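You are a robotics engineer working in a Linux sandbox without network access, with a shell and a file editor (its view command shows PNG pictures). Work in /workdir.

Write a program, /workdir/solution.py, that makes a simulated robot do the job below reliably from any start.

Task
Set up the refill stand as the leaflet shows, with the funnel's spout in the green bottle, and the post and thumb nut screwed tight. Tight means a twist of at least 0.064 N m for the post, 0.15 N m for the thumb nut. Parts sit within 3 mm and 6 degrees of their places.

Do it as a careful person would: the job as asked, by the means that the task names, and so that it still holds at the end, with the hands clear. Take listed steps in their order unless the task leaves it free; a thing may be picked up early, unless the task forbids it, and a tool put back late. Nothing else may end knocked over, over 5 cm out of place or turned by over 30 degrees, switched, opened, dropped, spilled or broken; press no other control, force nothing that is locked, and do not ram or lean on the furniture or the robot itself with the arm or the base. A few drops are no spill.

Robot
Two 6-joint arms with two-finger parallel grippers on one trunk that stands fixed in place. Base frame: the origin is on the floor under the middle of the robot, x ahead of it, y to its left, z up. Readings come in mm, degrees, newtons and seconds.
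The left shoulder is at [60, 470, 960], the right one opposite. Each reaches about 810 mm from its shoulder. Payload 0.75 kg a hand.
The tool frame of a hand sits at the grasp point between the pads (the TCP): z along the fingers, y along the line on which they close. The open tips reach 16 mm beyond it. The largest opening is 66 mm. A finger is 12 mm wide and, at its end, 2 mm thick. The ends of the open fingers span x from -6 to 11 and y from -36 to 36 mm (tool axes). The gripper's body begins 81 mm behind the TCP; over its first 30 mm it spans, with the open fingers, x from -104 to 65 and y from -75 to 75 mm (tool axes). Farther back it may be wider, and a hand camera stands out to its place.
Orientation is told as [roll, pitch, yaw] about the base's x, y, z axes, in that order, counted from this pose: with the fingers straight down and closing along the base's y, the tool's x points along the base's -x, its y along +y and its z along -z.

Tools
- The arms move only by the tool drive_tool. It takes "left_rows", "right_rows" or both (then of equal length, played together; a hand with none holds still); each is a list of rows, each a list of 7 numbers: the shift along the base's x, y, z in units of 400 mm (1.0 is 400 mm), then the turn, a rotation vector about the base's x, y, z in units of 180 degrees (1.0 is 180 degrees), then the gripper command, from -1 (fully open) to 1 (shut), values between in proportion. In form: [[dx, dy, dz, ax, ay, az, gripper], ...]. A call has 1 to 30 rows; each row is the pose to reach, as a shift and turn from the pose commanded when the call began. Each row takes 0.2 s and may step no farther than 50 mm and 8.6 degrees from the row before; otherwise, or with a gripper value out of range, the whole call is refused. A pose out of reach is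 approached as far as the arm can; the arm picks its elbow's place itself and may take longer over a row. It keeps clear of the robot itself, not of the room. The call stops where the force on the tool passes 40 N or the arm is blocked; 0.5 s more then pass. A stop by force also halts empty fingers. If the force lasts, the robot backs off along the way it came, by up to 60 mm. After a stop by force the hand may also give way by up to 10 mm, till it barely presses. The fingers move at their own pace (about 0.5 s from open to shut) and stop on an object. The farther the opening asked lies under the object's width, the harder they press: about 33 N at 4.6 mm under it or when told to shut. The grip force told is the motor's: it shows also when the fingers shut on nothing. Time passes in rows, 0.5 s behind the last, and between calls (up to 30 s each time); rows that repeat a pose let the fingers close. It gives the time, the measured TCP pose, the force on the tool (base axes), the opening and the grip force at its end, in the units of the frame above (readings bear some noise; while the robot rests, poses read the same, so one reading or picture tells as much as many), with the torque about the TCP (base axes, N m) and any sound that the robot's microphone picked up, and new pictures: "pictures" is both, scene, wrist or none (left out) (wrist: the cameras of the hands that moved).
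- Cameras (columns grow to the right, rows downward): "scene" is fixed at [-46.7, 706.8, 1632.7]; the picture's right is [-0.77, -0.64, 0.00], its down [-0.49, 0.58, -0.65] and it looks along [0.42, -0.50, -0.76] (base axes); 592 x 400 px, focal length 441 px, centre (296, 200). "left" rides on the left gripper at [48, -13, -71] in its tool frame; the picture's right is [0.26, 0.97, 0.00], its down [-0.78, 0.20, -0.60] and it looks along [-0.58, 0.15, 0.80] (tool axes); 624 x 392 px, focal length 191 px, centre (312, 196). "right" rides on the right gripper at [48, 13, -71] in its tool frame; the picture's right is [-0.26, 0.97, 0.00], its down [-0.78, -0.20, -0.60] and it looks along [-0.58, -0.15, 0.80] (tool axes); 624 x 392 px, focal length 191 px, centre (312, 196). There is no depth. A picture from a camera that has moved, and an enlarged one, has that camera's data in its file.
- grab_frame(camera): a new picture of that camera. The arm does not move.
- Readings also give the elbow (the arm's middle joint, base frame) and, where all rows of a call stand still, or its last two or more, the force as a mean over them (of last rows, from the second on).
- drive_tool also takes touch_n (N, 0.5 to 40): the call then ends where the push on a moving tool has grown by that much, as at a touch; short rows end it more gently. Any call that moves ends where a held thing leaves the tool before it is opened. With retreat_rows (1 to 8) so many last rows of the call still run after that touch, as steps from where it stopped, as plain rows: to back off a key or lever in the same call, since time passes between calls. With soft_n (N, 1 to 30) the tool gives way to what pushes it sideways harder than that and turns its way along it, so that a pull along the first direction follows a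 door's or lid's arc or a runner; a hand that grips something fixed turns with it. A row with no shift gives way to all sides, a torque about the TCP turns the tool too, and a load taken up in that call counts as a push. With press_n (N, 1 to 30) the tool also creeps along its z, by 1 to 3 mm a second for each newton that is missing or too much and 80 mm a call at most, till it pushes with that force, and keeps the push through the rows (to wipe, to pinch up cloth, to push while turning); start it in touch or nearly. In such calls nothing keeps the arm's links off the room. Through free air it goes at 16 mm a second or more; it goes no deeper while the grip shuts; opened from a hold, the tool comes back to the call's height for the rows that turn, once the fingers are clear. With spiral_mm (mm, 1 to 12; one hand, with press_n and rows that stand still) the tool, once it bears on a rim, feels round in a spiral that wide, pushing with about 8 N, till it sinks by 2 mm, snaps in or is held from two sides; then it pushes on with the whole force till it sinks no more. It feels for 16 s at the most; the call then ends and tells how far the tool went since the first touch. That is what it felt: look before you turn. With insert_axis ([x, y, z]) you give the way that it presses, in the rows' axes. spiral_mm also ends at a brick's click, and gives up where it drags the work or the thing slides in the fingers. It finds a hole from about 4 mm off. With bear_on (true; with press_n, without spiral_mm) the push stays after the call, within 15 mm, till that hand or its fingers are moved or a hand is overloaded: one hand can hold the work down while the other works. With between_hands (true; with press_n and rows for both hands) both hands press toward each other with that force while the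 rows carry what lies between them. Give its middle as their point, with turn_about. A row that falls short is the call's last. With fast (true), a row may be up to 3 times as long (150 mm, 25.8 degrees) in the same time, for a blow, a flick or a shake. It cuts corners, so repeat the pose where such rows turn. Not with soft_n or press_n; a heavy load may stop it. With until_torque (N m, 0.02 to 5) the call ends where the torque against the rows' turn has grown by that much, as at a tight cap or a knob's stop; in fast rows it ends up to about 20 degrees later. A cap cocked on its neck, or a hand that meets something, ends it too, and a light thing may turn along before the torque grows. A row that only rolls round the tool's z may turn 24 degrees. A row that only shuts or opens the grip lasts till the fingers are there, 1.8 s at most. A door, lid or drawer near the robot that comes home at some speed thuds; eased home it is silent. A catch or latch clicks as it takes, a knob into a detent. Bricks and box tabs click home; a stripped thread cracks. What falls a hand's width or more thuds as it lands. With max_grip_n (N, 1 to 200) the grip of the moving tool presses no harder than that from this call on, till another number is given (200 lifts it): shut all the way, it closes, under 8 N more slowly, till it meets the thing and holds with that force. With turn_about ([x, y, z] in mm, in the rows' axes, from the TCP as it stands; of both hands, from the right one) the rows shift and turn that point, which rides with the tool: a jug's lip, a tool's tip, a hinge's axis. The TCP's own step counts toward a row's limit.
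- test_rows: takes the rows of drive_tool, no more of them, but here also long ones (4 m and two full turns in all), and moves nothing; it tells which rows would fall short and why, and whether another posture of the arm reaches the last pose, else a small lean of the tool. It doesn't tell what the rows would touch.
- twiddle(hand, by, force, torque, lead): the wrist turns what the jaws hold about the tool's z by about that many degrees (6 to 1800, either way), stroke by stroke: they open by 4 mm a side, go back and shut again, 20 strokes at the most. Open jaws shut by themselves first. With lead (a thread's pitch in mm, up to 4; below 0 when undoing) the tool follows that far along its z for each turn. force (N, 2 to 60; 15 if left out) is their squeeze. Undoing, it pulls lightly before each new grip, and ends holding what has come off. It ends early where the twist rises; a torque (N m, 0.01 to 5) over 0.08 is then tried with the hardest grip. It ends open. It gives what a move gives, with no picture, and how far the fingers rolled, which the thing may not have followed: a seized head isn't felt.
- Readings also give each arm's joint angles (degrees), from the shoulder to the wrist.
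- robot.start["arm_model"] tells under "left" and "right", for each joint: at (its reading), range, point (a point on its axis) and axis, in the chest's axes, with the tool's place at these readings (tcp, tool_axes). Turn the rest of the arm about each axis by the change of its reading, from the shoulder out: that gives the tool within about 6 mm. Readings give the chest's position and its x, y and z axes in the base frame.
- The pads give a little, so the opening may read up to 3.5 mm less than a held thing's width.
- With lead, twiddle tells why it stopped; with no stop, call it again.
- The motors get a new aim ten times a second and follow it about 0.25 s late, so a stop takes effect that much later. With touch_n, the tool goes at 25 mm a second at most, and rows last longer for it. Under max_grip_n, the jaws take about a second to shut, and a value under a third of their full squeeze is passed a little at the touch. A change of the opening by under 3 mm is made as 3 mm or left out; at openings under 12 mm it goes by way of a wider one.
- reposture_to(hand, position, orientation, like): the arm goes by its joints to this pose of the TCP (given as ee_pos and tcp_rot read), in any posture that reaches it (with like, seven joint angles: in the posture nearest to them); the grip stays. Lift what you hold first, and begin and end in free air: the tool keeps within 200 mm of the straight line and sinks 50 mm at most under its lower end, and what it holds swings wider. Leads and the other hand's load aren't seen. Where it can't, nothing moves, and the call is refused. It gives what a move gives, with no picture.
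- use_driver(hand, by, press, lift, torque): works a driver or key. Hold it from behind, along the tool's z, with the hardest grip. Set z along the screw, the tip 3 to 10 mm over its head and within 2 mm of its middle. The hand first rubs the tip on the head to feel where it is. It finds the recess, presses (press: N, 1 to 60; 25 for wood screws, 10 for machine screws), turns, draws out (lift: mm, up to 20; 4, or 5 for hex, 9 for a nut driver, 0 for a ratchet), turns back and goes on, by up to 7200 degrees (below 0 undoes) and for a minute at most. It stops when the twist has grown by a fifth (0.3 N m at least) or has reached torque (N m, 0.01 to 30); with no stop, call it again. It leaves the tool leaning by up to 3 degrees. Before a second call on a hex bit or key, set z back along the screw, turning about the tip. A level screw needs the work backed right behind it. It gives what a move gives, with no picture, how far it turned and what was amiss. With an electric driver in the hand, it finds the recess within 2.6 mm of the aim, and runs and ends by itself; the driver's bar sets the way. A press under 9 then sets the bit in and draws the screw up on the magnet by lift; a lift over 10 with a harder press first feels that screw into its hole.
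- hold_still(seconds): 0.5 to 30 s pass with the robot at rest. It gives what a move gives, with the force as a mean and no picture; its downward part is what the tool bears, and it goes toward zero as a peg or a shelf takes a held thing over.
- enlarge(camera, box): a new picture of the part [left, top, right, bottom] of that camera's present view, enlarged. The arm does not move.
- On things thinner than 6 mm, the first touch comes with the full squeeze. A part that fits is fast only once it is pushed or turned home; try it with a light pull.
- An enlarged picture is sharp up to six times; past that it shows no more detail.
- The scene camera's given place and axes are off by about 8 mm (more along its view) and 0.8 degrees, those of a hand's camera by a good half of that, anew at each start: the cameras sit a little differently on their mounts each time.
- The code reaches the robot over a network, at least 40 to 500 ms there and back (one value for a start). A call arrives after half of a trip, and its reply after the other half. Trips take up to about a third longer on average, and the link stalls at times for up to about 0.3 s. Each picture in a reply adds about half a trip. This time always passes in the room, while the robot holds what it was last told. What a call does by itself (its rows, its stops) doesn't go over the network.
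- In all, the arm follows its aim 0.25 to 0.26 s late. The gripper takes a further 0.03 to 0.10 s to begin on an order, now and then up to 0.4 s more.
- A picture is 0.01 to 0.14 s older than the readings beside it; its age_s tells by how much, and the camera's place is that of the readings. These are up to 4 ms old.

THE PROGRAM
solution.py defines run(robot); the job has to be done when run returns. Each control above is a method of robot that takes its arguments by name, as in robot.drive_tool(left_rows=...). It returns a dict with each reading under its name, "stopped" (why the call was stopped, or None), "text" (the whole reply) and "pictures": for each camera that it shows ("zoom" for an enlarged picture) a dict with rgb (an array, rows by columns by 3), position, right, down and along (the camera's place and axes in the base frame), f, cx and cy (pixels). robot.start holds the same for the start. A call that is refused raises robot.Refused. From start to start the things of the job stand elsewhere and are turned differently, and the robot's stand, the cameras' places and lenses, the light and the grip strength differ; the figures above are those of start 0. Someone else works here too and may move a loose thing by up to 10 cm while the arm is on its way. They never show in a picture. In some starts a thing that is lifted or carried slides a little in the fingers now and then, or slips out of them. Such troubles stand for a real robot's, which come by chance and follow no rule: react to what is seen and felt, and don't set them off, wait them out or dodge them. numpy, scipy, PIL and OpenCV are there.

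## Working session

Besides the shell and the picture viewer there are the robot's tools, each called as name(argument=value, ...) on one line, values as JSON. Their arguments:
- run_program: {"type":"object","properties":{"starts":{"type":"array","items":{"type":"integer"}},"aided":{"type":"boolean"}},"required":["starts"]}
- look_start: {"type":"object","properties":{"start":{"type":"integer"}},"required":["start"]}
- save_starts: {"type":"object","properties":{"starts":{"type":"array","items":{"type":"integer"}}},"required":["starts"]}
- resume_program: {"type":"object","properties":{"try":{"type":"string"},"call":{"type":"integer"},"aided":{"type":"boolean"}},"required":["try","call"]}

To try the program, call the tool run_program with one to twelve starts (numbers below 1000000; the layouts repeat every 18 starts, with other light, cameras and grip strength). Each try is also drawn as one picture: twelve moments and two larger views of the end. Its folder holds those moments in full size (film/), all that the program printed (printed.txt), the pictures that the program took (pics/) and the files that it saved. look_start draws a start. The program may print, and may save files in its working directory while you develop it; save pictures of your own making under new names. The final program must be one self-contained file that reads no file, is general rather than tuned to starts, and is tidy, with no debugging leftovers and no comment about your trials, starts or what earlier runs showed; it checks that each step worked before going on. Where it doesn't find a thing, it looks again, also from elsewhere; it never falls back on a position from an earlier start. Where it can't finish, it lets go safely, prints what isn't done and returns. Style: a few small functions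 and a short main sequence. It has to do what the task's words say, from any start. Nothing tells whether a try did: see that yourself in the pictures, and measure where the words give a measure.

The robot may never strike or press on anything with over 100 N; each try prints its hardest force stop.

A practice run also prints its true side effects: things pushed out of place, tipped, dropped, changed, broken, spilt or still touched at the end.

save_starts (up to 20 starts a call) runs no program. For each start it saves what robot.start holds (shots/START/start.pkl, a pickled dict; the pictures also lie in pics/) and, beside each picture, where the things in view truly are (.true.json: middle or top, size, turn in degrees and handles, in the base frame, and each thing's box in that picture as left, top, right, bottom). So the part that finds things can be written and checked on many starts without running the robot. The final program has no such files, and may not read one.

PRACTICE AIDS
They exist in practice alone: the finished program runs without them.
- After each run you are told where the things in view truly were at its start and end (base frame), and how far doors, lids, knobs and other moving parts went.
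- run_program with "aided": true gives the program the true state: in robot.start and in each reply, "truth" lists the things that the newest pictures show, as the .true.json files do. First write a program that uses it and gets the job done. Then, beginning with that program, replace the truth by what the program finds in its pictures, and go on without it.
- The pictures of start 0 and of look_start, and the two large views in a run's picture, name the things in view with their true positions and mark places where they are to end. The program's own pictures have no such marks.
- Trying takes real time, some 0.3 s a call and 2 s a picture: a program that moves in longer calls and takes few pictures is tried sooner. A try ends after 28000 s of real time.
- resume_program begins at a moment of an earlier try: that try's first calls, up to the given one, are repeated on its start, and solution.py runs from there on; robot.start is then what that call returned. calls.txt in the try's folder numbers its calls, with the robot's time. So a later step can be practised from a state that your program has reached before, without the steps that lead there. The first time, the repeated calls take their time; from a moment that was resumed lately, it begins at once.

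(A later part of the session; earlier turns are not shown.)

```bash
cd /workdir && ls && wc -l src/* && cat src/h_job.py
```

```text
colours.pkl
dev.py
devlog.py
e.py
exp.py
fitted.pkl
map.pkl
mounts.pkl
old
pics
runs
shots
solution.py
src
start0
t.py
t1.py
t10.py
t11.py
t2.py
t20.py
t21.py
t22.py
t23.py
t24.py
t25.py
t26.py
t27.py
t28.py
t29.py
t3.py
t30.py
t31.py
t32.py
t33.py
t34.py
t4.py
t40.py
t41.py
t42.py
t43.py
t44.py
t45.py
t46.py
t47.py
t48.py
t49.py
t5.py
t50.py
t51.py
t52.py
t53.py
t54.py
t55.py
t56.py
t57.py
t58.py
t59.py
t6.py
t60.py
t61.py
t62.py
t63.py
t64.py
t65.py
t66.py
t7.py
t8.py
t9.py
tools
v
  156 src/a_kin.py
   70 src/b_shapes.py
  181 src/c_vision.py
  197 src/d_belief.py
  211 src/e_arm.py
  236 src/f_find.py
  252 src/g_plan.py
  118 src/g_push.py
  566 src/h_job.py
 1987 total
# ---------------------------------------------------------------- the job

class Seat(collections.namedtuple('Seat', 'mate local drop')):
    """A place on another thing, and how far a part sinks into it from the first touch."""

    def pose(self, belief):
        return belief[self.mate] @ self.local

    def raised(self, height):
        return Seat(self.mate, shift(self.local, height * UP), self.drop - height)


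SEATS = {name: Seat(mate, pose([x, 0, z]), drop) for name, mate, x, z, drop in [
    ('post', 'foot', STUD, 16, 14), ('sleeve', 'foot', STUD, 16, 166), ('cup', 'foot', RECESS, 10.5, 6),
    ('bottle', 'cup', 0, 4, 20), ('ring arm', 'foot', STUD, 134, 48), ('thumb nut', 'foot', STUD, 164, 18),
    ('funnel', 'ring arm', RECESS - STUD, -39.7, 50), ('strainer', 'funnel', 0, 73.7, 10),
    ('lid', 'strainer', 0, 13.6, 7)]}
HOLDERS = {'post': Seat('post board', pose([-45, 65, BOARD]), 45), 'funnel': Seat('funnel board', pose([55, 60, 14]), 48)}
# For each threaded part: the length of its thread, and in N m the twist that ends a stroke and the least at a slip.
THREADS = {'post': (4, 0.06, 0.05), 'thumb nut': (7, 0.1, 0.18)}
STEPS = [('survey', 'table'), ('position', 'foot'),
         *((verb, name) for name in SEATS for verb in ('mount', 'screw')[:1 + (name in THREADS)]), ('inspect', 'stand')]
OWN = {'right': ['post board', 'foot', 'post', 'sleeve', 'ring arm', 'thumb nut'],
       'left': ['funnel board', 'leaflet', 'cup', 'bottle', 'strainer', 'funnel', 'lid']}
VIEWS = {'right': [(260, -300, 0, 0), (330, -310, 0, 12), (290, -130, 20, 8), (250, -400, -15, 5), (420, -200, 10, 28)],
         'left': [(260, 200, 0, 0), (330, 210, 0, 12), (290, 70, -20, 8), (250, 300, 15, 5), (420, 130, -10, 28)]}


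def parking(side):
    return pose([240, 0.95 * SHOULDER[side][1], 1070], aim(0))


def overview(side):
    return [pose([x, y, 1040], aim(azimuth, tilt)) for x, y, azimuth, tilt in VIEWS[side]]


def alike(name, A, B):
    """Whether two poses of a thing are about the same."""
    return cKDTree(apply(A, SKIN[name])).query(apply(B, SKIN[name]))[0].max() < 8


def first_seat(name):
    """Where a part is set: a threaded one on the start of its thread."""
    return SEATS[name].raised(THREADS.get(name, [0])[0])


class Job:
    def __init__(self, robot):
        self.belief, self.done = Belief(), set()
        self.arms = {side: Arm(robot, self.belief, side) for side in SIDES}

    def todo(self):
        return [step for step in STEPS if step not in self.done]

    def holder(self):
        return next((arm for arm in self.arms.values() if arm.held), None)

    def away(self):
        """The arms that are not parked."""
        return [arm for arm in self.arms.values() if norm(arm.tool[:3, 3] - parking(arm.side)[:3, 3]) > 60]

    def use(self, side):
        """Gives an arm, with the other one out of its way."""
        for arm in self.away():
            if arm.side != side:
                arm.travel(parking(arm.side))
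        return self.arms.get(side)

    # ---- looking

    def views(self, side, poses):
        arm, pics = self.use(side), []
        arm.fingers(66)
        for T in poses:
            arm.travel(T)
            arm.calibrate()
            pics += arm.pictures()
        return pics

    def survey(self, _):
        belief, pics = self.belief, {}
        belief.anchor.clear()
        for side in SIDES:
            pics[side], board = self.views(side, overview(side)), OWN[side][0]
            if not (find(belief, pics[side][:2], board) or find(belief, pics[side], board)):
                raise Trouble('the %s is not found' % board)
            observe(belief, pics[side][2:], [board])
        if find(belief, pics['right'], 'foot'):
            tie(belief, pics['left'], 'foot')
        for side in SIDES:
            observe(belief, pics[side], list(belief.anchor))
        unsure = [name for side in SIDES for name in OWN[side]
                  if name not in belief and find(belief, pics[side], name, self.hints(name)) < SURE - 0.03]
        for name in filter(SEATS.__contains__, unsure):
            with contextlib.suppress(Trouble):
                self.review(name)

    def hints(self, name):
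        """The seats in which a part may be sitting."""
        due = name in SEATS and all(('mount', n) in self.done for n in itertools.takewhile(name.__ne__, SEATS))
        seats = HOLDERS.get(name), due and first_seat(name), due and name in THREADS and SEATS[name]
        return [seat.pose(self.belief) for seat in seats if seat and seat.mate in self.belief]

    def captive(self, name):
        """Whether a part is threaded on the stand or has another one on top of it."""
        if name in OWN['right']:
            return ('screw' if name in THREADS else 'mount', name) in self.done
        return any(seat.mate == name and ('mount', part) in self.done for part, seat in SEATS.items())

    def play(self, name):
        """How far a thing may have strayed, along and about its parent's axes."""
        if self.belief.anchor[name][0] in SIDES:
            return [5, 1, 5, 2, 9, 2]
        return [.5, .5, 2, 1, 1, 12] if self.captive(name) else [7, 7, 2, 2, 2, 5] if name in SEATS else [7, 7, 0, 0, 0, 5]

    def refind(self, pics, name, surely_gone):
        """Finds a thing anew, and reopens the step that its new place undoes."""
        belief = self.belief
        before, was = belief.state(), [belief[name]] if name in belief else []
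        if self.captive(name):
            if name == 'ring arm':
                swung = rank(clues(belief, pics, name), [was[0] @ pose(R=rz(a)) for a in range(0, 360, 4)], 0)[0][1]
                belief.move(name, swung)
            score, state = search(belief, pics, name, self.play(name))
            belief.restore(state if score > SURE else before)
        elif find(belief, pics, name, was + self.hints(name), fallen=True) < SURE and not surely_gone:
            belief.restore(before)
        elif not (was and name in belief and alike(name, was[0], belief[name])):
            self.done.discard(('mount', name))
            if name == 'foot' and ('screw', 'thumb nut') not in self.done:
                self.done.discard(('position', 'foot'))
        elif ('mount', name) in self.done:
            belief.restore(before)

    def review(self, name):
        """Looks round where a thing was, then from afar, and finds anew whatever is not where it was."""
        belief, busy = self.belief, self.holder()
        place = middle(belief, name if name in belief else OWN['right' if name in OWN['right'] else 'left'][0])
        sides = sorted((s for s in SIDES if not self.arms[s].held), key=lambda s: norm(place - SHOULDER[s]))
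        for side, poses in [(sides[0], plan_views(belief, sides[0], place))] + [(s, overview(s)) for s in sides]:
            pics = self.views(side, poses)
            belief.age(side)
            for n in filter(belief.__contains__, (*BOARDS, 'foot')):
                belief.loosen(n, [1.5, 1.5, 0, 0, 0, 1])
            for group in ('foot', *BOARDS), reversed(SEATS):
                scores = observe(belief, pics, [n for n in belief.anchor if n != 'leaflet'])
                note('review', name, scores)
                for n in group:
                    score = likeness(belief, scores, n, n != name)
                    if score < (SURE + 0.06 if n == name else LIKE) and n != (busy and busy.held):
                        self.refind(pics, n, n == name and score < LIKE and n not in BOARDS)
            if name in belief and 'foot' in belief:
                return
        raise Trouble('the %s is not found' % name, name)

    def inspect(self, _):
        self.review('lid')
        self.check_ring()
        if len(self.todo()) > 1:
            raise Trouble('the %s is out of its seat' % self.todo()[0][1])

    def see(self, arm, name, place=None):
        """Looks, and insists that the thing and the foot are about where they are believed to be."""
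        belief = self.belief
        if arm.held:
            belief.loosen(arm.held, [1, .3, 1, .5, 2, .5])
        size = 8 + norm(np.ptp(SKIN[name], axis=0)) / 2.4
        scores = arm.look((middle(belief, name), size) if place is None else (place, 45))
        for n in {name: 0, 'foot': 0} if place is not None else [name]:
            score = likeness(belief, scores, n, n == 'foot')
            if score < SURE:
                again, state = search(belief, arm.pics, n, self.play(n))
                note('again', n, again)
                if again > max(SURE, score + 0.06):
                    belief.restore(state)
                elif score < LIKE and not (n == arm.held and arm.holds()):
                    raise Trouble('the %s is not where it was' % n, n)

    def offset(self, name, seat):
        """A part's pose in the frame of a seat."""
        return inv(seat.pose(self.belief)) @ self.belief[name]

    def sits(self, name, seat):
        T = self.offset(name, seat)
        note('sits', name, T[:3, 3], angle(T[:3, 2], UP), bearing(T[:, 0]))
        beside, above, lean = (5, 4.5, 10) if name in OWN['right'] else (3, 3, 5)
        swung = name == 'ring arm' and abs(self.ring_miss()) > 35
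        return norm(T[:2, 3]) < beside and -25 < T[2, 3] < above and angle(T[:3, 2], UP) < lean and not swung

    # ---- the foot

    def push(self, push, length):
        """Pushes the foot with the shut fingers or drags it by its stud; false if it does not get far."""
        belief, (place, direction), plan = self.belief, PUSHES[push], plan_push(self.belief, push, length)
        if not plan:
            note('no plan', push)
            return False
        arm, free_way = self.use(plan.side), STANDOFF * (not plan.width)
        arm.fingers(plan.width)
        arm.travel(shift(belief['foot'] @ plan.grasp, 45 * UP))
        for height in (20, 0):
            self.see(arm, 'foot')
            arm.reach(shift(belief['foot'] @ plan.grasp, height * UP), 1.5)
        if plan.width and not 4 < arm.squeeze(HARD) < 12:
            raise Trouble('the stud is not gripped', 'foot')
        foot = belief['foot']
        way = arm.shove(foot @ plan.grasp, foot[:3, :3] @ direction, free_way + length) @ foot[:3, :3] - free_way * direction
        arm.fingers(plan.width)
        arm.line(shift(arm.tool, 55 * UP), mm=15)
        if way @ direction > 0:
            belief.move('foot', foot @ pushed(place, way / norm(way), norm(way)))
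        note('pushed', push, length, way @ direction, belief['foot'][:3, 3], bearing(belief['foot'][:, 0]), way)
        belief.loosen('foot', [6, 6, .1, .1, .1, 5])
        self.see(arm, 'foot')
        note('   seen', belief['foot'][:3, 3], bearing(belief['foot'][:, 0]))
        return way @ direction > 0.4 * length

    def position(self, _):
        """Frees the foot of parts that touch it, and brings it to where both hands can work on it."""
        belief, barred = self.belief, []
        for name in loose_parts(belief):
            if foot_gaps(belief['foot'], shadow(belief, [name])).min() < 8:
                self.set_aside(name)
        for _ in range(30):
            series = push_series(belief, barred)
            if not series:
                break
            if not self.push(*series[0]):
                barred.append(marks(belief['foot'])[series[0][0]])
        note('awkward', awkwardness(belief['foot']))

    # ---- moving parts

    def approach(self, arm, name, grasp, width, extra=()):
        """Brings the open fingers round a thing, looking twice on the way."""
        arm.fingers(opening(width))
        arm.travel(backed(self.belief[name] @ grasp, 50), extra)
        for back in (22, 0):
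            self.see(arm, name)
            arm.reach(backed(self.belief[name] @ grasp, back), 1.2)

    def grasp(self, arm, name, plan):
        self.approach(arm, name, plan.grasp, plan.width)
        T, arm.width = self.belief[name], plan.width
        arm.squeeze(HARD if name in OWN['right'] else GENTLE)
        if not arm.holds():
            raise Trouble('the %s is not gripped' % name, name)
        off = (inv(arm.tool) @ T @ plan.grasp)[1, 3]
        self.belief.put(name, shift(T, -off * arm.tool[:3, 1]), [2, 1, 1.5, 2, 3, 2], arm.side)
        arm.held, arm.source = name, arm.tool

    def lift(self, arm):
        arm.must(arm.line(shift(arm.tool, rise(self.belief, arm.held, self.belief[arm.held]) * UP), mm=9))

    def pick(self, name, plan):
        """Gives the arm of the plan with the part in its hand, lifted clear or taken over from the other hand."""
        note('plan', name, plan[:2], angle(plan.grasp[:3, 2], -UP), plan.width, plan.giver and 'relay')
        if plan.giver:
            giver, arm = self.pick(name, plan.giver), self.arms[plan.side]
            giver.travel(plan.meeting)
            self.see(giver, name)
            self.grasp(arm, name, plan)
            giver.let_go()
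            giver.travel(parking(giver.side), [apply(self.belief[name], SKIN[name])])
        else:
            arm = self.use(plan.side)
            self.grasp(arm, name, plan)
            self.lift(arm)
        self.see(arm, name)
        note('in hand', (inv(arm.tool) @ self.belief[name])[:3, 3], (inv(arm.tool) @ self.belief[name])[:3, 2], arm.gap)
        return arm

    def over(self, arm, seat, height):
        """The tool's pose that has the held part upright at this height over a seat."""
        T = self.offset(arm.held, seat)
        R = np.eye(3) if arm.held == 'ring arm' else swing(T[:3, 2], UP) @ T[:3, :3]
        return seat.pose(self.belief) @ pose(height * UP, R) @ inv(self.belief[arm.held]) @ arm.tool

    def lower(self, arm, seat):
        """Lowers the held part till it bears; where it catches, the push grows a little and leans toward the axis."""
        at, catches, against = self.offset(arm.held, seat)[:3, 3], 0, np.zeros(3)
        axes = seat.pose(self.belief)[:3, :3]
        home, lowest = shift(arm.tool, -axes @ at), at[2]
        while catches < 4 and lowest > -12:
            goal = against + max(lowest - 7 - 1.5 * catches, min(lowest, 0) - 5) * UP
            arm.must(arm.line(shift(home, axes @ goal), mm=4, free=False))
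            at, push = self.offset(arm.held, seat)[:3, 3], arm.reply[arm.side + '_force'][2]
            catches, lowest = (catches + 1) * (lowest - at[2] < 1.5), min(lowest, at[2])
            against = np.clip(against - at * [1, 1, 0], -4, 4) * (catches > 0)
            note('down', at, arm.reply[arm.side + '_force'], catches)
            if push > 16 or at[2] < 1.5 and (catches or push > 6):
                return

    def insert(self, arm, seat):
        """Lines the held part up over a seat and lowers it; where it stops short, lifts it a little and tries anew."""
        belief, name, tool = self.belief, arm.held, plan_place(arm, seat)

        def height():
            return self.offset(name, seat)[2, 3]

        def look():
            self.see(arm, name, apply(seat.pose(belief), seat.drop * UP))

        if tool is None:
            raise Trouble('the %s cannot be set down as it is held' % name)
        arm.travel(seat.raised(seat.drop + 22).pose(belief) @ tool)
        look()
        for _ in range(6):
            free = height() > seat.drop - 7
            arm.must(arm.line(self.over(arm, seat, (seat.drop if free else height()) + 7), mm=6, free=free))
            look()
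            if free:
                arm.hover((inv(arm.tool) @ belief[name])[:3, 3], apply(seat.pose(belief), (seat.drop + 2.5) * UP))
            note('lined up', int(free) * 1., self.offset(name, seat)[:3, 3], angle(self.offset(name, seat)[:3, 2], UP))
            self.lower(arm, seat)
            belief.loosen(name, np.ones(6))
            belief.loosen('foot', [.7, .7, 0, 0, 0, .5])
            look()
            note('seen', self.offset(name, seat)[:3, 3], angle(self.offset(name, seat)[:3, 2], UP))
            if height() < max(2.5, min(5, seat.drop / 3)):
                return
        raise Trouble('the %s does not go in' % name)

    def release(self, arm, parent=None):
        name, T = arm.held, self.belief[arm.held]
        self.belief.put(name, T, [1.5, 1.5, 2, 1.5, 1.5, 2], parent)
        arm.ease()
        arm.let_go()
        self.see(arm, name)

    def spots(self, name):
        """Free seats on the table and the boards, the handiest first."""
        belief, out = self.belief, [HOLDERS[name]] if name in HOLDERS else []
        places = grid((max(240, shadow(belief, BOARDS)[:, 0].min()), 480), (-350, 350), 15)
        rim = places[:, None] + [rz(a)[:, 0] * (np.abs(SKIN[name][:, 0]).max() + 10) for a in range(0, 360, 30)]
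        places[:, 2] = floor_at(belief, places)
        tubes = [seat.pose(belief)[:3, 3] for seat in HOLDERS.values()]
        others = np.vstack([shadow(belief, [n for n in belief.anchor if n not in (name, *BOARDS)]), *tubes])
        room = cKDTree(others[:, :2]).query(places[:, :2])[0] - np.abs(SKIN[name][:, 0]).max()
        score = np.minimum(room, 70) - norm(places - belief[name][:3, 3], axis=1) / 12
        score[(np.ptp(floor_at(belief, rim), axis=1) > 0) | (room < 15)] = -np.inf
        while len(out) < 6 and score.max() > -np.inf and name not in HOLDERS:
            place = places[score.argmax()]
            out += [Seat('post board', inv(belief['post board']) @ pose(place, rz(yaw)), 3)
                    for yaw in range(0, 360, 90 if name == 'ring arm' else 360)]
            score[norm(places - place, axis=1) < 60] = -np.inf
        return out

    def set_aside(self, name, planners=(plan_move, plan_relay), then=None):
        """Stands a part upright on a free spot, from which it can be brought to the seat then; false if it can't."""
        belief = self.belief
        for planner, spot in itertools.product(planners, self.spots(name)):
            plan = planner(belief, name, belief[name], spot)
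            note('aside', spot.pose(belief)[:3, 3], plan and plan[:2])
            if plan and (then is None or plan_move(belief, name, spot.pose(belief), then)):
                arm = self.pick(name, plan)
                self.insert(arm, spot)
                self.release(arm)
                return True
        return False

    def fetch(self, name, seat):
        """Gives an arm that holds the part so that it can go into the seat."""
        belief = self.belief
        for planner in plan_move, plan_relay:
            plan = planner(belief, name, belief[name], seat)
            if not plan and self.set_aside(name, [planner], seat):
                plan = plan_move(belief, name, belief[name], seat)
            if plan:
                return self.pick(name, plan)
        self.done.discard(('position', 'foot'))
        raise Trouble('no hand can bring the %s to its place' % name, name)

    def set_in(self, name, seat):
        arm = self.holder() or self.fetch(name, seat)
        self.insert(self.use(arm.side), seat)
        self.release(arm, 'foot')
        if not self.sits(name, seat):
            raise Trouble('the %s does not sit right' % name, name)

    def mount(self, name):
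        belief, seat = self.belief, first_seat(name)
        if self.holder() or not self.sits(name, seat):
            self.set_in(name, seat)
            if name == 'thumb nut' and self.offset(name, seat)[2, 3] < -4.5:
                self.turn_nut_over()
        belief.put(name, belief[name], [.5, .5, .5, .5, .5, 1], 'foot')
        if name == 'funnel':
            self.check_ring()

    def turn_nut_over(self):
        """The nut's thread takes only one way up, and its two faces look alike."""
        name = 'thumb nut'
        self.belief.put(name, self.belief[name] @ pose(14 * UP, ry(180)), [1, 1, 1, 1, 1, 1], 'foot')
        self.set_in(name, first_seat(name))

    # ---- screwing

    def ring_miss(self):
        """The angle by which the ring arm points past the recess."""
        return bearing(self.offset('ring arm', SEATS['ring arm'])[:, 0])

    def check_ring(self):
        if abs(self.ring_miss()) > 2.5:
            self.done.discard(('screw', 'thumb nut'))
            raise Trouble('the ring is not over the bottle')

    def centre_ring(self, helper):
        """Has the hand that holds the ring swing it over the recess."""
        belief, length = self.belief, RECESS - STUD
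        for _ in range(15):
            belief.loosen('ring arm', [0, 0, .1, .5, .5, 1.5])
            self.see(helper, 'ring arm', apply(belief['ring arm'], [length, 0, -20]))
            T, before, miss = belief['ring arm'], helper.tool[:3, 3], self.ring_miss()
            note('ring miss', miss)
            if abs(miss) > 0.6:
                step = rz(-np.clip(miss, -8, 8))[:, 0] - [1, 0, 0]
                helper.settle(np.zeros(3), before + T[:3, :3] @ step * length, 0.6, 3)
                belief.move('ring arm', T @ pose(R=rz(np.degrees((helper.tool[:3, 3] - before) @ T[:3, 1] / length))))
            if abs(miss) < 4:
                return

    def regrip(self, arm, name, roll, left, helper=None):
        """Opens, turns the wrist back, and grips again right on the axis, with left mm of thread to go."""
        belief, seat, (height, arm.width) = self.belief, SEATS[name], GRIPS[name][0]
        arm.fingers(arm.width + 14)
        arm.must(arm.roll(roll))
        belief.loosen('foot', [2, 2, .05, .05, .05, 1.5])
        belief.put(name, seat.raised(left).pose(belief), [.3, .3, 1.2 if helper else 0.4, .5, .5, 1], 'foot')
        if helper:
            self.centre_ring(helper)
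        self.see(arm, 'foot', apply(seat.pose(belief), height * UP))
        miss = arm.settle(8 * UP, apply(seat.pose(belief), (height + 1.5 + left / 2) * UP), 0.6, 4)
        note('regrip', miss, self.offset(name, seat)[:3, 3])
        if miss > 5 or abs(arm.squeeze(HARD) - arm.width + 1) > 2.5:
            raise Trouble('the %s is not gripped' % name, name)

    def wind(self, arm, name, left, helper):
        """Turns a part down the last mm of its thread, stroke by stroke; the thin post has to feel tight twice.

        Gives whether it is tight, and whether the last stroke ran free."""
        belief, seat, (length, twist, enough) = self.belief, SEATS[name], THREADS[name]
        home, felt = seat.pose(belief)[:3, 3], False
        for _ in range(length + 7):
            self.regrip(arm, name, -150, left, helper)
            creep = (seat.pose(belief)[:3, 3] - home) * [1, 1, 0]
            free = arm.roll(150, -1.8 * UP - creep * min(0.6, 4 / (norm(creep) + 1e-6)), until_torque=twist)
            note('stroke', free, arm.q[5], creep, arm.reply['right_moment'], arm.droop)
            if not arm.holds():
                raise Trouble('the fingers slid off the %s' % name, name)
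            left = max(0, left - (arm.q[5] + 150) / 290)
            if not free or left == 0 and not helper:
                self.regrip(arm, name, -30, left, helper)
                felt, before = arm.tighten(enough), felt or helper
                if felt and before:
                    return True, False
        return False, free

    def screw(self, name):
        belief, seat, length, width = self.belief, SEATS[name], THREADS[name][0], GRIPS[name][0][1]
        for part in 'lid', 'strainer', 'funnel':
            if part in belief.family('foot') and self.sits(part, SEATS[part]):
                self.done.discard(('mount', part))
                self.set_aside(part)
        arm, helper = self.use('right'), self.arms['left'] if name != 'post' else None
        left = np.clip(self.offset(name, seat)[2, 3], 0, length) if helper else length
        belief.put(name, seat.raised(left).pose(belief), [.3, .3, 1, .5, .5, 1], 'foot')
        self.approach(arm, name, plan_twist(belief, arm.side, name), width)
        if helper:
            self.approach(helper, 'ring arm', plan_steady(belief, helper.side), 46, [apply(belief['post'], SWEEP)])
            if abs(helper.squeeze(8) - 45) > 4:
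                raise Trouble('the ring is not gripped', 'ring arm')
            if left < 3 and abs(self.ring_miss()) > 1.5:
                self.regrip(arm, name, 100, left)
                arm.roll(-100, 0.7 * UP)
        tight, spins = self.wind(arm, name, left, helper)
        arm.fingers(opening(width))
        belief.loosen('foot', [2, 2, .05, .05, .05, 1.5])
        belief.put(name, seat.pose(belief), [.3, .3, .3, .3, .3, 1], 'foot')
        if helper:
            helper.let_go(66)
            belief.loosen('ring arm', [0, 0, .1, .5, .5, 1.5])
            self.see(helper, 'ring arm')
            helper.travel(parking(helper.side), [apply(belief['post'], SWEEP)])
            note('ring miss', self.ring_miss())
        arm.line(backed(arm.tool, 50), mm=12)
        self.see(arm, 'foot')
        if not tight:
            if helper and spins:
                self.turn_nut_over()
            raise Trouble('the %s is not tight' % name)
        if helper:
            self.check_ring()

    # ---- coping

    def free_hands(self):
        """Draws the hands back and lifts what they hold clear; gives the name of a part that has left the fingers."""
        belief, dropped = self.belief, None
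        for arm in self.arms.values():
            arm.pause()
            if arm.held and not arm.holds():
                dropped, T = arm.held, belief[arm.held]
                belief.put(dropped, pose([T[0, 3], T[1, 3], TABLE + BOARD]), [2, 2, 2, 2, 2, 2])
                arm.held = None
        for arm in self.away():
            if not arm.held:
                arm.let_go(min(66, max(arm.gap + 16, opening(arm.width))))
        if self.holder() and self.holder().tool[2, 3] < 1050:
            self.lift(self.holder())
        return dropped

    def unload(self):
        """Sets a held part down on a free spot, or else back where it was taken."""
        arm = self.holder() and self.use(self.holder().side)
        if arm:
            spot = next((spot for spot in self.spots(arm.held) if plan_place(arm, spot) is not None), None)
            if spot:
                self.insert(arm, spot)
            else:
                arm.travel(shift(arm.source, 65 * UP))
                arm.line(arm.source, mm=8, free=False)
            self.release(arm)

    def recover(self, lost, failures):
        """Gets the hands out of a trouble and looks again at the thing that it was about."""
        lost, arm = self.free_hands() or lost, self.holder()
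        if arm and (failures > 1 or lost != arm.held):
            self.unload()
        if lost in SHAPES and not self.holder():
            self.review(lost)

    def work(self):
        """Takes the steps in their order. After a trouble it looks again and goes on with the first step not done."""
        failures, lost = collections.Counter(), None
        while self.todo() and failures[self.todo()[0]] < 8:
            verb, name = step = self.todo()[0]
            try:
                if lost:
                    self.recover(lost, failures[step])
                    lost = None
                else:
                    note('STEP', *step)
                    getattr(self, verb)(name)
                    self.done.add(step)
            except Exception as trouble:
                print('Trying again: %s.' % trouble)
                note('TROUBLE', trouble, getattr(trouble, 'about', None) if isinstance(trouble, Trouble) else __import__('traceback').format_exc())
                lost = getattr(trouble, 'about', None) or lost or name
                failures[step] += 1

    def finish(self):
        """Empties and parks the hands."""
        for _ in range(3):
                if self.todo():
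                    self.free_hands()
                    self.unload()
                return self.use(None)


def run(robot):
    job = Job(robot)
    job.work()
    job.finish()
    print('Not done: %s.' % ', '.join('%s the %s' % step for step in job.todo()) if job.todo() else 'The stand is set up.')
```

```bash
cd /workdir && cat tools/build.py && cat src/e_arm.py
```

```text
import sys,glob,base64,zlib
src=''.join(open(f).read() for f in sorted(glob.glob('/workdir/src/*.py'))).rstrip()+'\n'
for f in sys.argv[1:]:
    if f.endswith('.pkl'): src+='\nBLOB=%r\n'%base64.b64encode(zlib.compress(open('/workdir/'+f,'rb').read()))
    else: src+='\n\n'+open('/workdir/'+f).read()
open('/workdir/solution.py','w').write(src)
# ---------------------------------------------------------------- moving an arm

FRICTION = np.array([.15, .6, .42, .22, .2, .05])
GENTLE, HARD = 20, 200  # grips in N
AMPLE = 0.25  # a twist in N m


def read_pose(reply, side):
    return pose(reply[side + '_ee_pos'], Rot.from_euler('xyz', reply[side + '_tcp_rot'], degrees=True).as_matrix() @ DOWN)


def steps(A, B, mm, deg):
    """The poses of a straight move from A to B."""
    d = between(A, B)
    n = int(max(norm(d[:3]) / mm, norm(d[3:]) / deg)) + 1
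    return [nudge(A, d * (i + 1) / n) for i in range(n)]


class Arm:
    """An arm that is told true poses. Each joint's aim leads it by its droop and by its friction band."""

    def __init__(self, robot, belief, side):
        self.robot, self.belief, self.side = robot, belief, side
        self.grip, self.held, self.width, self.source, self.calibrated = -1., None, 0, None, False
        self.droop, self.slack = np.zeros(6), np.zeros(6)
        self.resume(robot.start)
        shot = robot.start['pictures'][side]
        U, _, V = np.linalg.svd(np.column_stack([shot['right'], shot['down'], shot['along']]))
        belief.mount[side] = inv(read_pose(robot.start, side)) @ pose(shot['position'], U @ V)

    @property
    def tool(self):
        return self.belief[self.side]

    def take(self, reply):
        self.q = self.belief.motors[self.side] = inverse(self.side, read_pose(reply, self.side))
        self.gap, self.reply = reply[self.side + '_finger_gap'], reply

    def resume(self, reply):
        """Carries on after a call that leaves the commanded pose unknown, by commanding anew where the arm is."""
        self.take(reply)
        self.sent, self.slack = forward(self.side, self.q + self.droop), np.zeros(6)
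        angles = Rot.from_matrix(self.sent[:3, :3] @ DOWN).as_euler('xyz', degrees=True)
        try:
            self.take(self.robot.reposture_to(hand=self.side, position=self.sent[:3, 3].tolist(),
                                              orientation=angles.tolist(), like=reply[self.side + '_joint angles']))
        except self.robot.Refused as refusal:
            note('REFUSED', refusal)
            self.sent, self.droop = forward(self.side, self.q), np.zeros(6)

    def must(self, done):
        if not done:
            raise Trouble('the %s arm was stopped' % self.side)

    def pause(self):
        self.take(self.robot.hold_still(seconds=0.5))

    def send(self, poses, **options):
        """Commands these poses; false if the arm was stopped on the way."""
        while poses:
            rows = [[*between(self.sent, T) / np.repeat([400, 180], 3), self.grip] for T in poses[:30]]
            try:
                reply = self.robot.drive_tool(**{self.side + '_rows': rows}, **options)
            except self.robot.Refused as refusal:
                raise Trouble('a move was refused: %s' % refusal)
            self.take(reply)
            self.sent, poses = poses[:30][-1], poses[30:]
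            if reply['stopped'] or 'as far as the arm can' in reply['text']:
                self.resume(reply)
                return not (reply['stopped'] or poses)
        return True

    def play(self, path, free=True, share=1., give=0):
        """Runs through these motor angles, leading them by what a load makes them give. Free air teaches the droop."""
        start, last, slack, poses = self.q, self.q, self.slack, [self.sent]
        for q in path:
            slack, last = np.clip(slack + (q - last) / 0.05, -1, 1), q
            lead = give + self.droop + FRICTION * (self.slack + share * (slack - self.slack))
            poses += steps(poses[-1], forward(self.side, q + lead), 49, 8.4)
        done = self.send(poses[1:] + poses[-1:])
        if done and free:
            lead = inverse(self.side, self.sent) - self.q
            self.slack = np.where(np.abs(self.q - start) > 0.3, slack, np.clip((lead - self.droop) / FRICTION, -1, 1))
            self.droop = lead - FRICTION * self.slack
        elif done:
            self.slack = slack
        return done

    def ease(self):
        """Stops pressing."""
        self.play([self.q], free=False)

    def line(self, T, mm=20, **options):
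        return self.play([self.belief.motors_for(self.side, P) for P in steps(self.tool, T, mm, 6)], **options)

    def settle(self, point, target, within=0.6, tries=8):
        """Brings a point of the tool's frame onto a target by the three large joints, which move most finely."""
        weight, droop = np.array([1, 1, 0.4]), self.droop
        for _ in range(tries):
            miss = (target - apply(self.tool, point)) * weight
            if norm(miss) < within:
                break
            J = carry(jacobian(self.side, self.q)[0], self.tool[:3, :3] @ point)[:3, :3] * weight[:, None]
            change = 0.8 * np.linalg.solve(J.T @ J + 0.5 * np.eye(3), J.T @ miss)
            self.must(self.play([self.q + np.r_[change, 0, 0, 0]], share=0.6))
            self.droop = np.clip(self.droop, droop - 2 * FRICTION, droop + 2 * FRICTION)
        return norm((target - apply(self.tool, point)) * weight)

    def hover(self, point, target):
        """Settles, and forgets what that has added to the droop: it is friction, and would drag the next move aside."""
        droop = self.droop
        self.settle(point, target)
        self.slack, self.droop = np.clip(self.slack + (self.droop - droop) / FRICTION, -1, 1), droop

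    def reach(self, T, within):
        """Goes straight to T and insists on getting there."""
        droop = self.droop
        self.must(self.line(T, mm=10))
        if norm(T[:3, 3] - self.tool[:3, 3]) > 12 or self.settle(np.zeros(3), T[:3, 3], within, 4) > 3.5:
            self.droop = droop
            note('short by', between(self.tool, T))
            raise Trouble('something is in the way of the %s hand' % self.side)

    def shove(self, start, direction, length):
        """Pushes along a line from the pose start, as hard as it takes to keep going; gives the way that the tool went."""
        gone, force, step = 0, 0, 10
        for _ in range(length // 3 + 8):
            (bend, soft), goal = bending(self.side, self.q, direction), min(gone + step, length + 2)
            moved = self.line(shift(start, goal * direction), mm=5, free=False, give=force * bend)
            way = self.tool[:3, 3] - start[:3, 3]
            gone, step = way @ direction, 10 if way @ direction > gone + 2.5 else 4
            note('shove', gone, force, soft, way - gone * direction, self.reply[self.side + '_force'])
            if not moved or gone > min(goal + 15, length - 3) or force > 22 or way[2] > 9:
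                break
            force += min((goal - gone) / soft, 3) if step == 10 else 2.5
        self.resume(self.reply)
        return way * [1, 1, 0]

    def fingers(self, gap, **options):
        grip, self.grip = self.grip, float(np.clip(1 - gap / 33, -1, 1))
        if grip != self.grip or options:
            self.send([self.sent], **options)

    def squeeze(self, force):
        """Shuts the fingers; gives the width of what they hold."""
        self.fingers(0, max_grip_n=force)
        self.pause()
        return self.gap

    def holds(self):
        return -4.5 < self.gap - self.width < 2.5

    def let_go(self, gap=None):
        """Opens the fingers and draws them back."""
        self.fingers(gap or opening(self.width))
        self.held = None
        self.line(backed(self.tool, 50), mm=12)

    def roll(self, to, move=np.zeros(3), **options):
        """Turns the last joint to this angle, while the tool shifts by move; false if it was stopped."""
        by = to - inverse(self.side, self.sent)[5]
        shares = np.linspace(0, 1, int(abs(by) / 23) + 2)[1:]
        return self.send([shift(self.sent @ pose(R=rz(by * s)), s * move) for s in shares], **options)

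    def tighten(self, enough):
        """Turns on in small steps; true if the twist is ample, or if it is enough when the fingers slip."""
        felt = [0]
        while len(felt) < 12 and np.mean(felt[-2:]) < AMPLE:
            self.roll(inverse(self.side, self.sent)[5] + 7)
            self.pause()
            felt.append(self.reply[self.side + '_moment'][2])
        note('twist', np.array(felt))
        return np.mean(felt[-2:]) >= AMPLE or np.mean(felt[4:]) >= enough

    def travel(self, T, extra=()):
        if all(board in self.belief for board in BOARDS):
            return self.must(self.play(plan_way(self, T, extra)))
        if self.tool[2, 3] < 1000:
            self.must(self.line(shift(self.tool, (1040 - self.tool[2, 3]) * UP), mm=40))
        self.must(self.play(joint_steps(self.q, self.belief.motors_for(self.side, T))))

    def shots(self, *spots):
        """A wide picture and one enlarged on each spot, a (place, radius)."""
        self.pause()
        wide = Picture(self.robot.grab_frame(camera=self.side)['pictures'][self.side], self.side, self.q)
        pics, camera = [wide], self.belief.camera(wide)[0]
        for place, radius in spots:
            local = apply(inv(camera), place)
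            half = np.clip(wide.f * radius / max(local[2], 1), 33, 130) * wide.size / wide.size[1]
            centre = np.clip(wide.pixels(local), half, wide.size - half)
            corners = [int(v) for v in np.r_[centre - half, centre + half]]
            pics.append(Picture(self.robot.enlarge(camera=self.side, box=corners)['pictures']['zoom'], self.side, self.q))
        return pics

    def pictures(self, *spots):
        return [pic.mask_fingers(self.belief.mount[self.side], self.gap) for pic in self.shots(*spots)]

    def look(self, *spots):
        """Updates the belief from new pictures; gives how well each thing in view looks as it should."""
        self.pics = self.pictures(*spots)
        self.belief.age(self.side)
        return observe(self.belief, self.pics, [n for n in self.belief.anchor if n != 'leaflet'])

    def calibrate(self):
        """Finds, once, how the camera sits on the hand."""
        if not self.calibrated:
            pics = self.shots((self.tool[:3, 3], 45))
            self.belief.mount[self.side], found = find_mount(pics, self.gap, self.belief.mount[self.side])
            self.calibrated = found > 0.7
```

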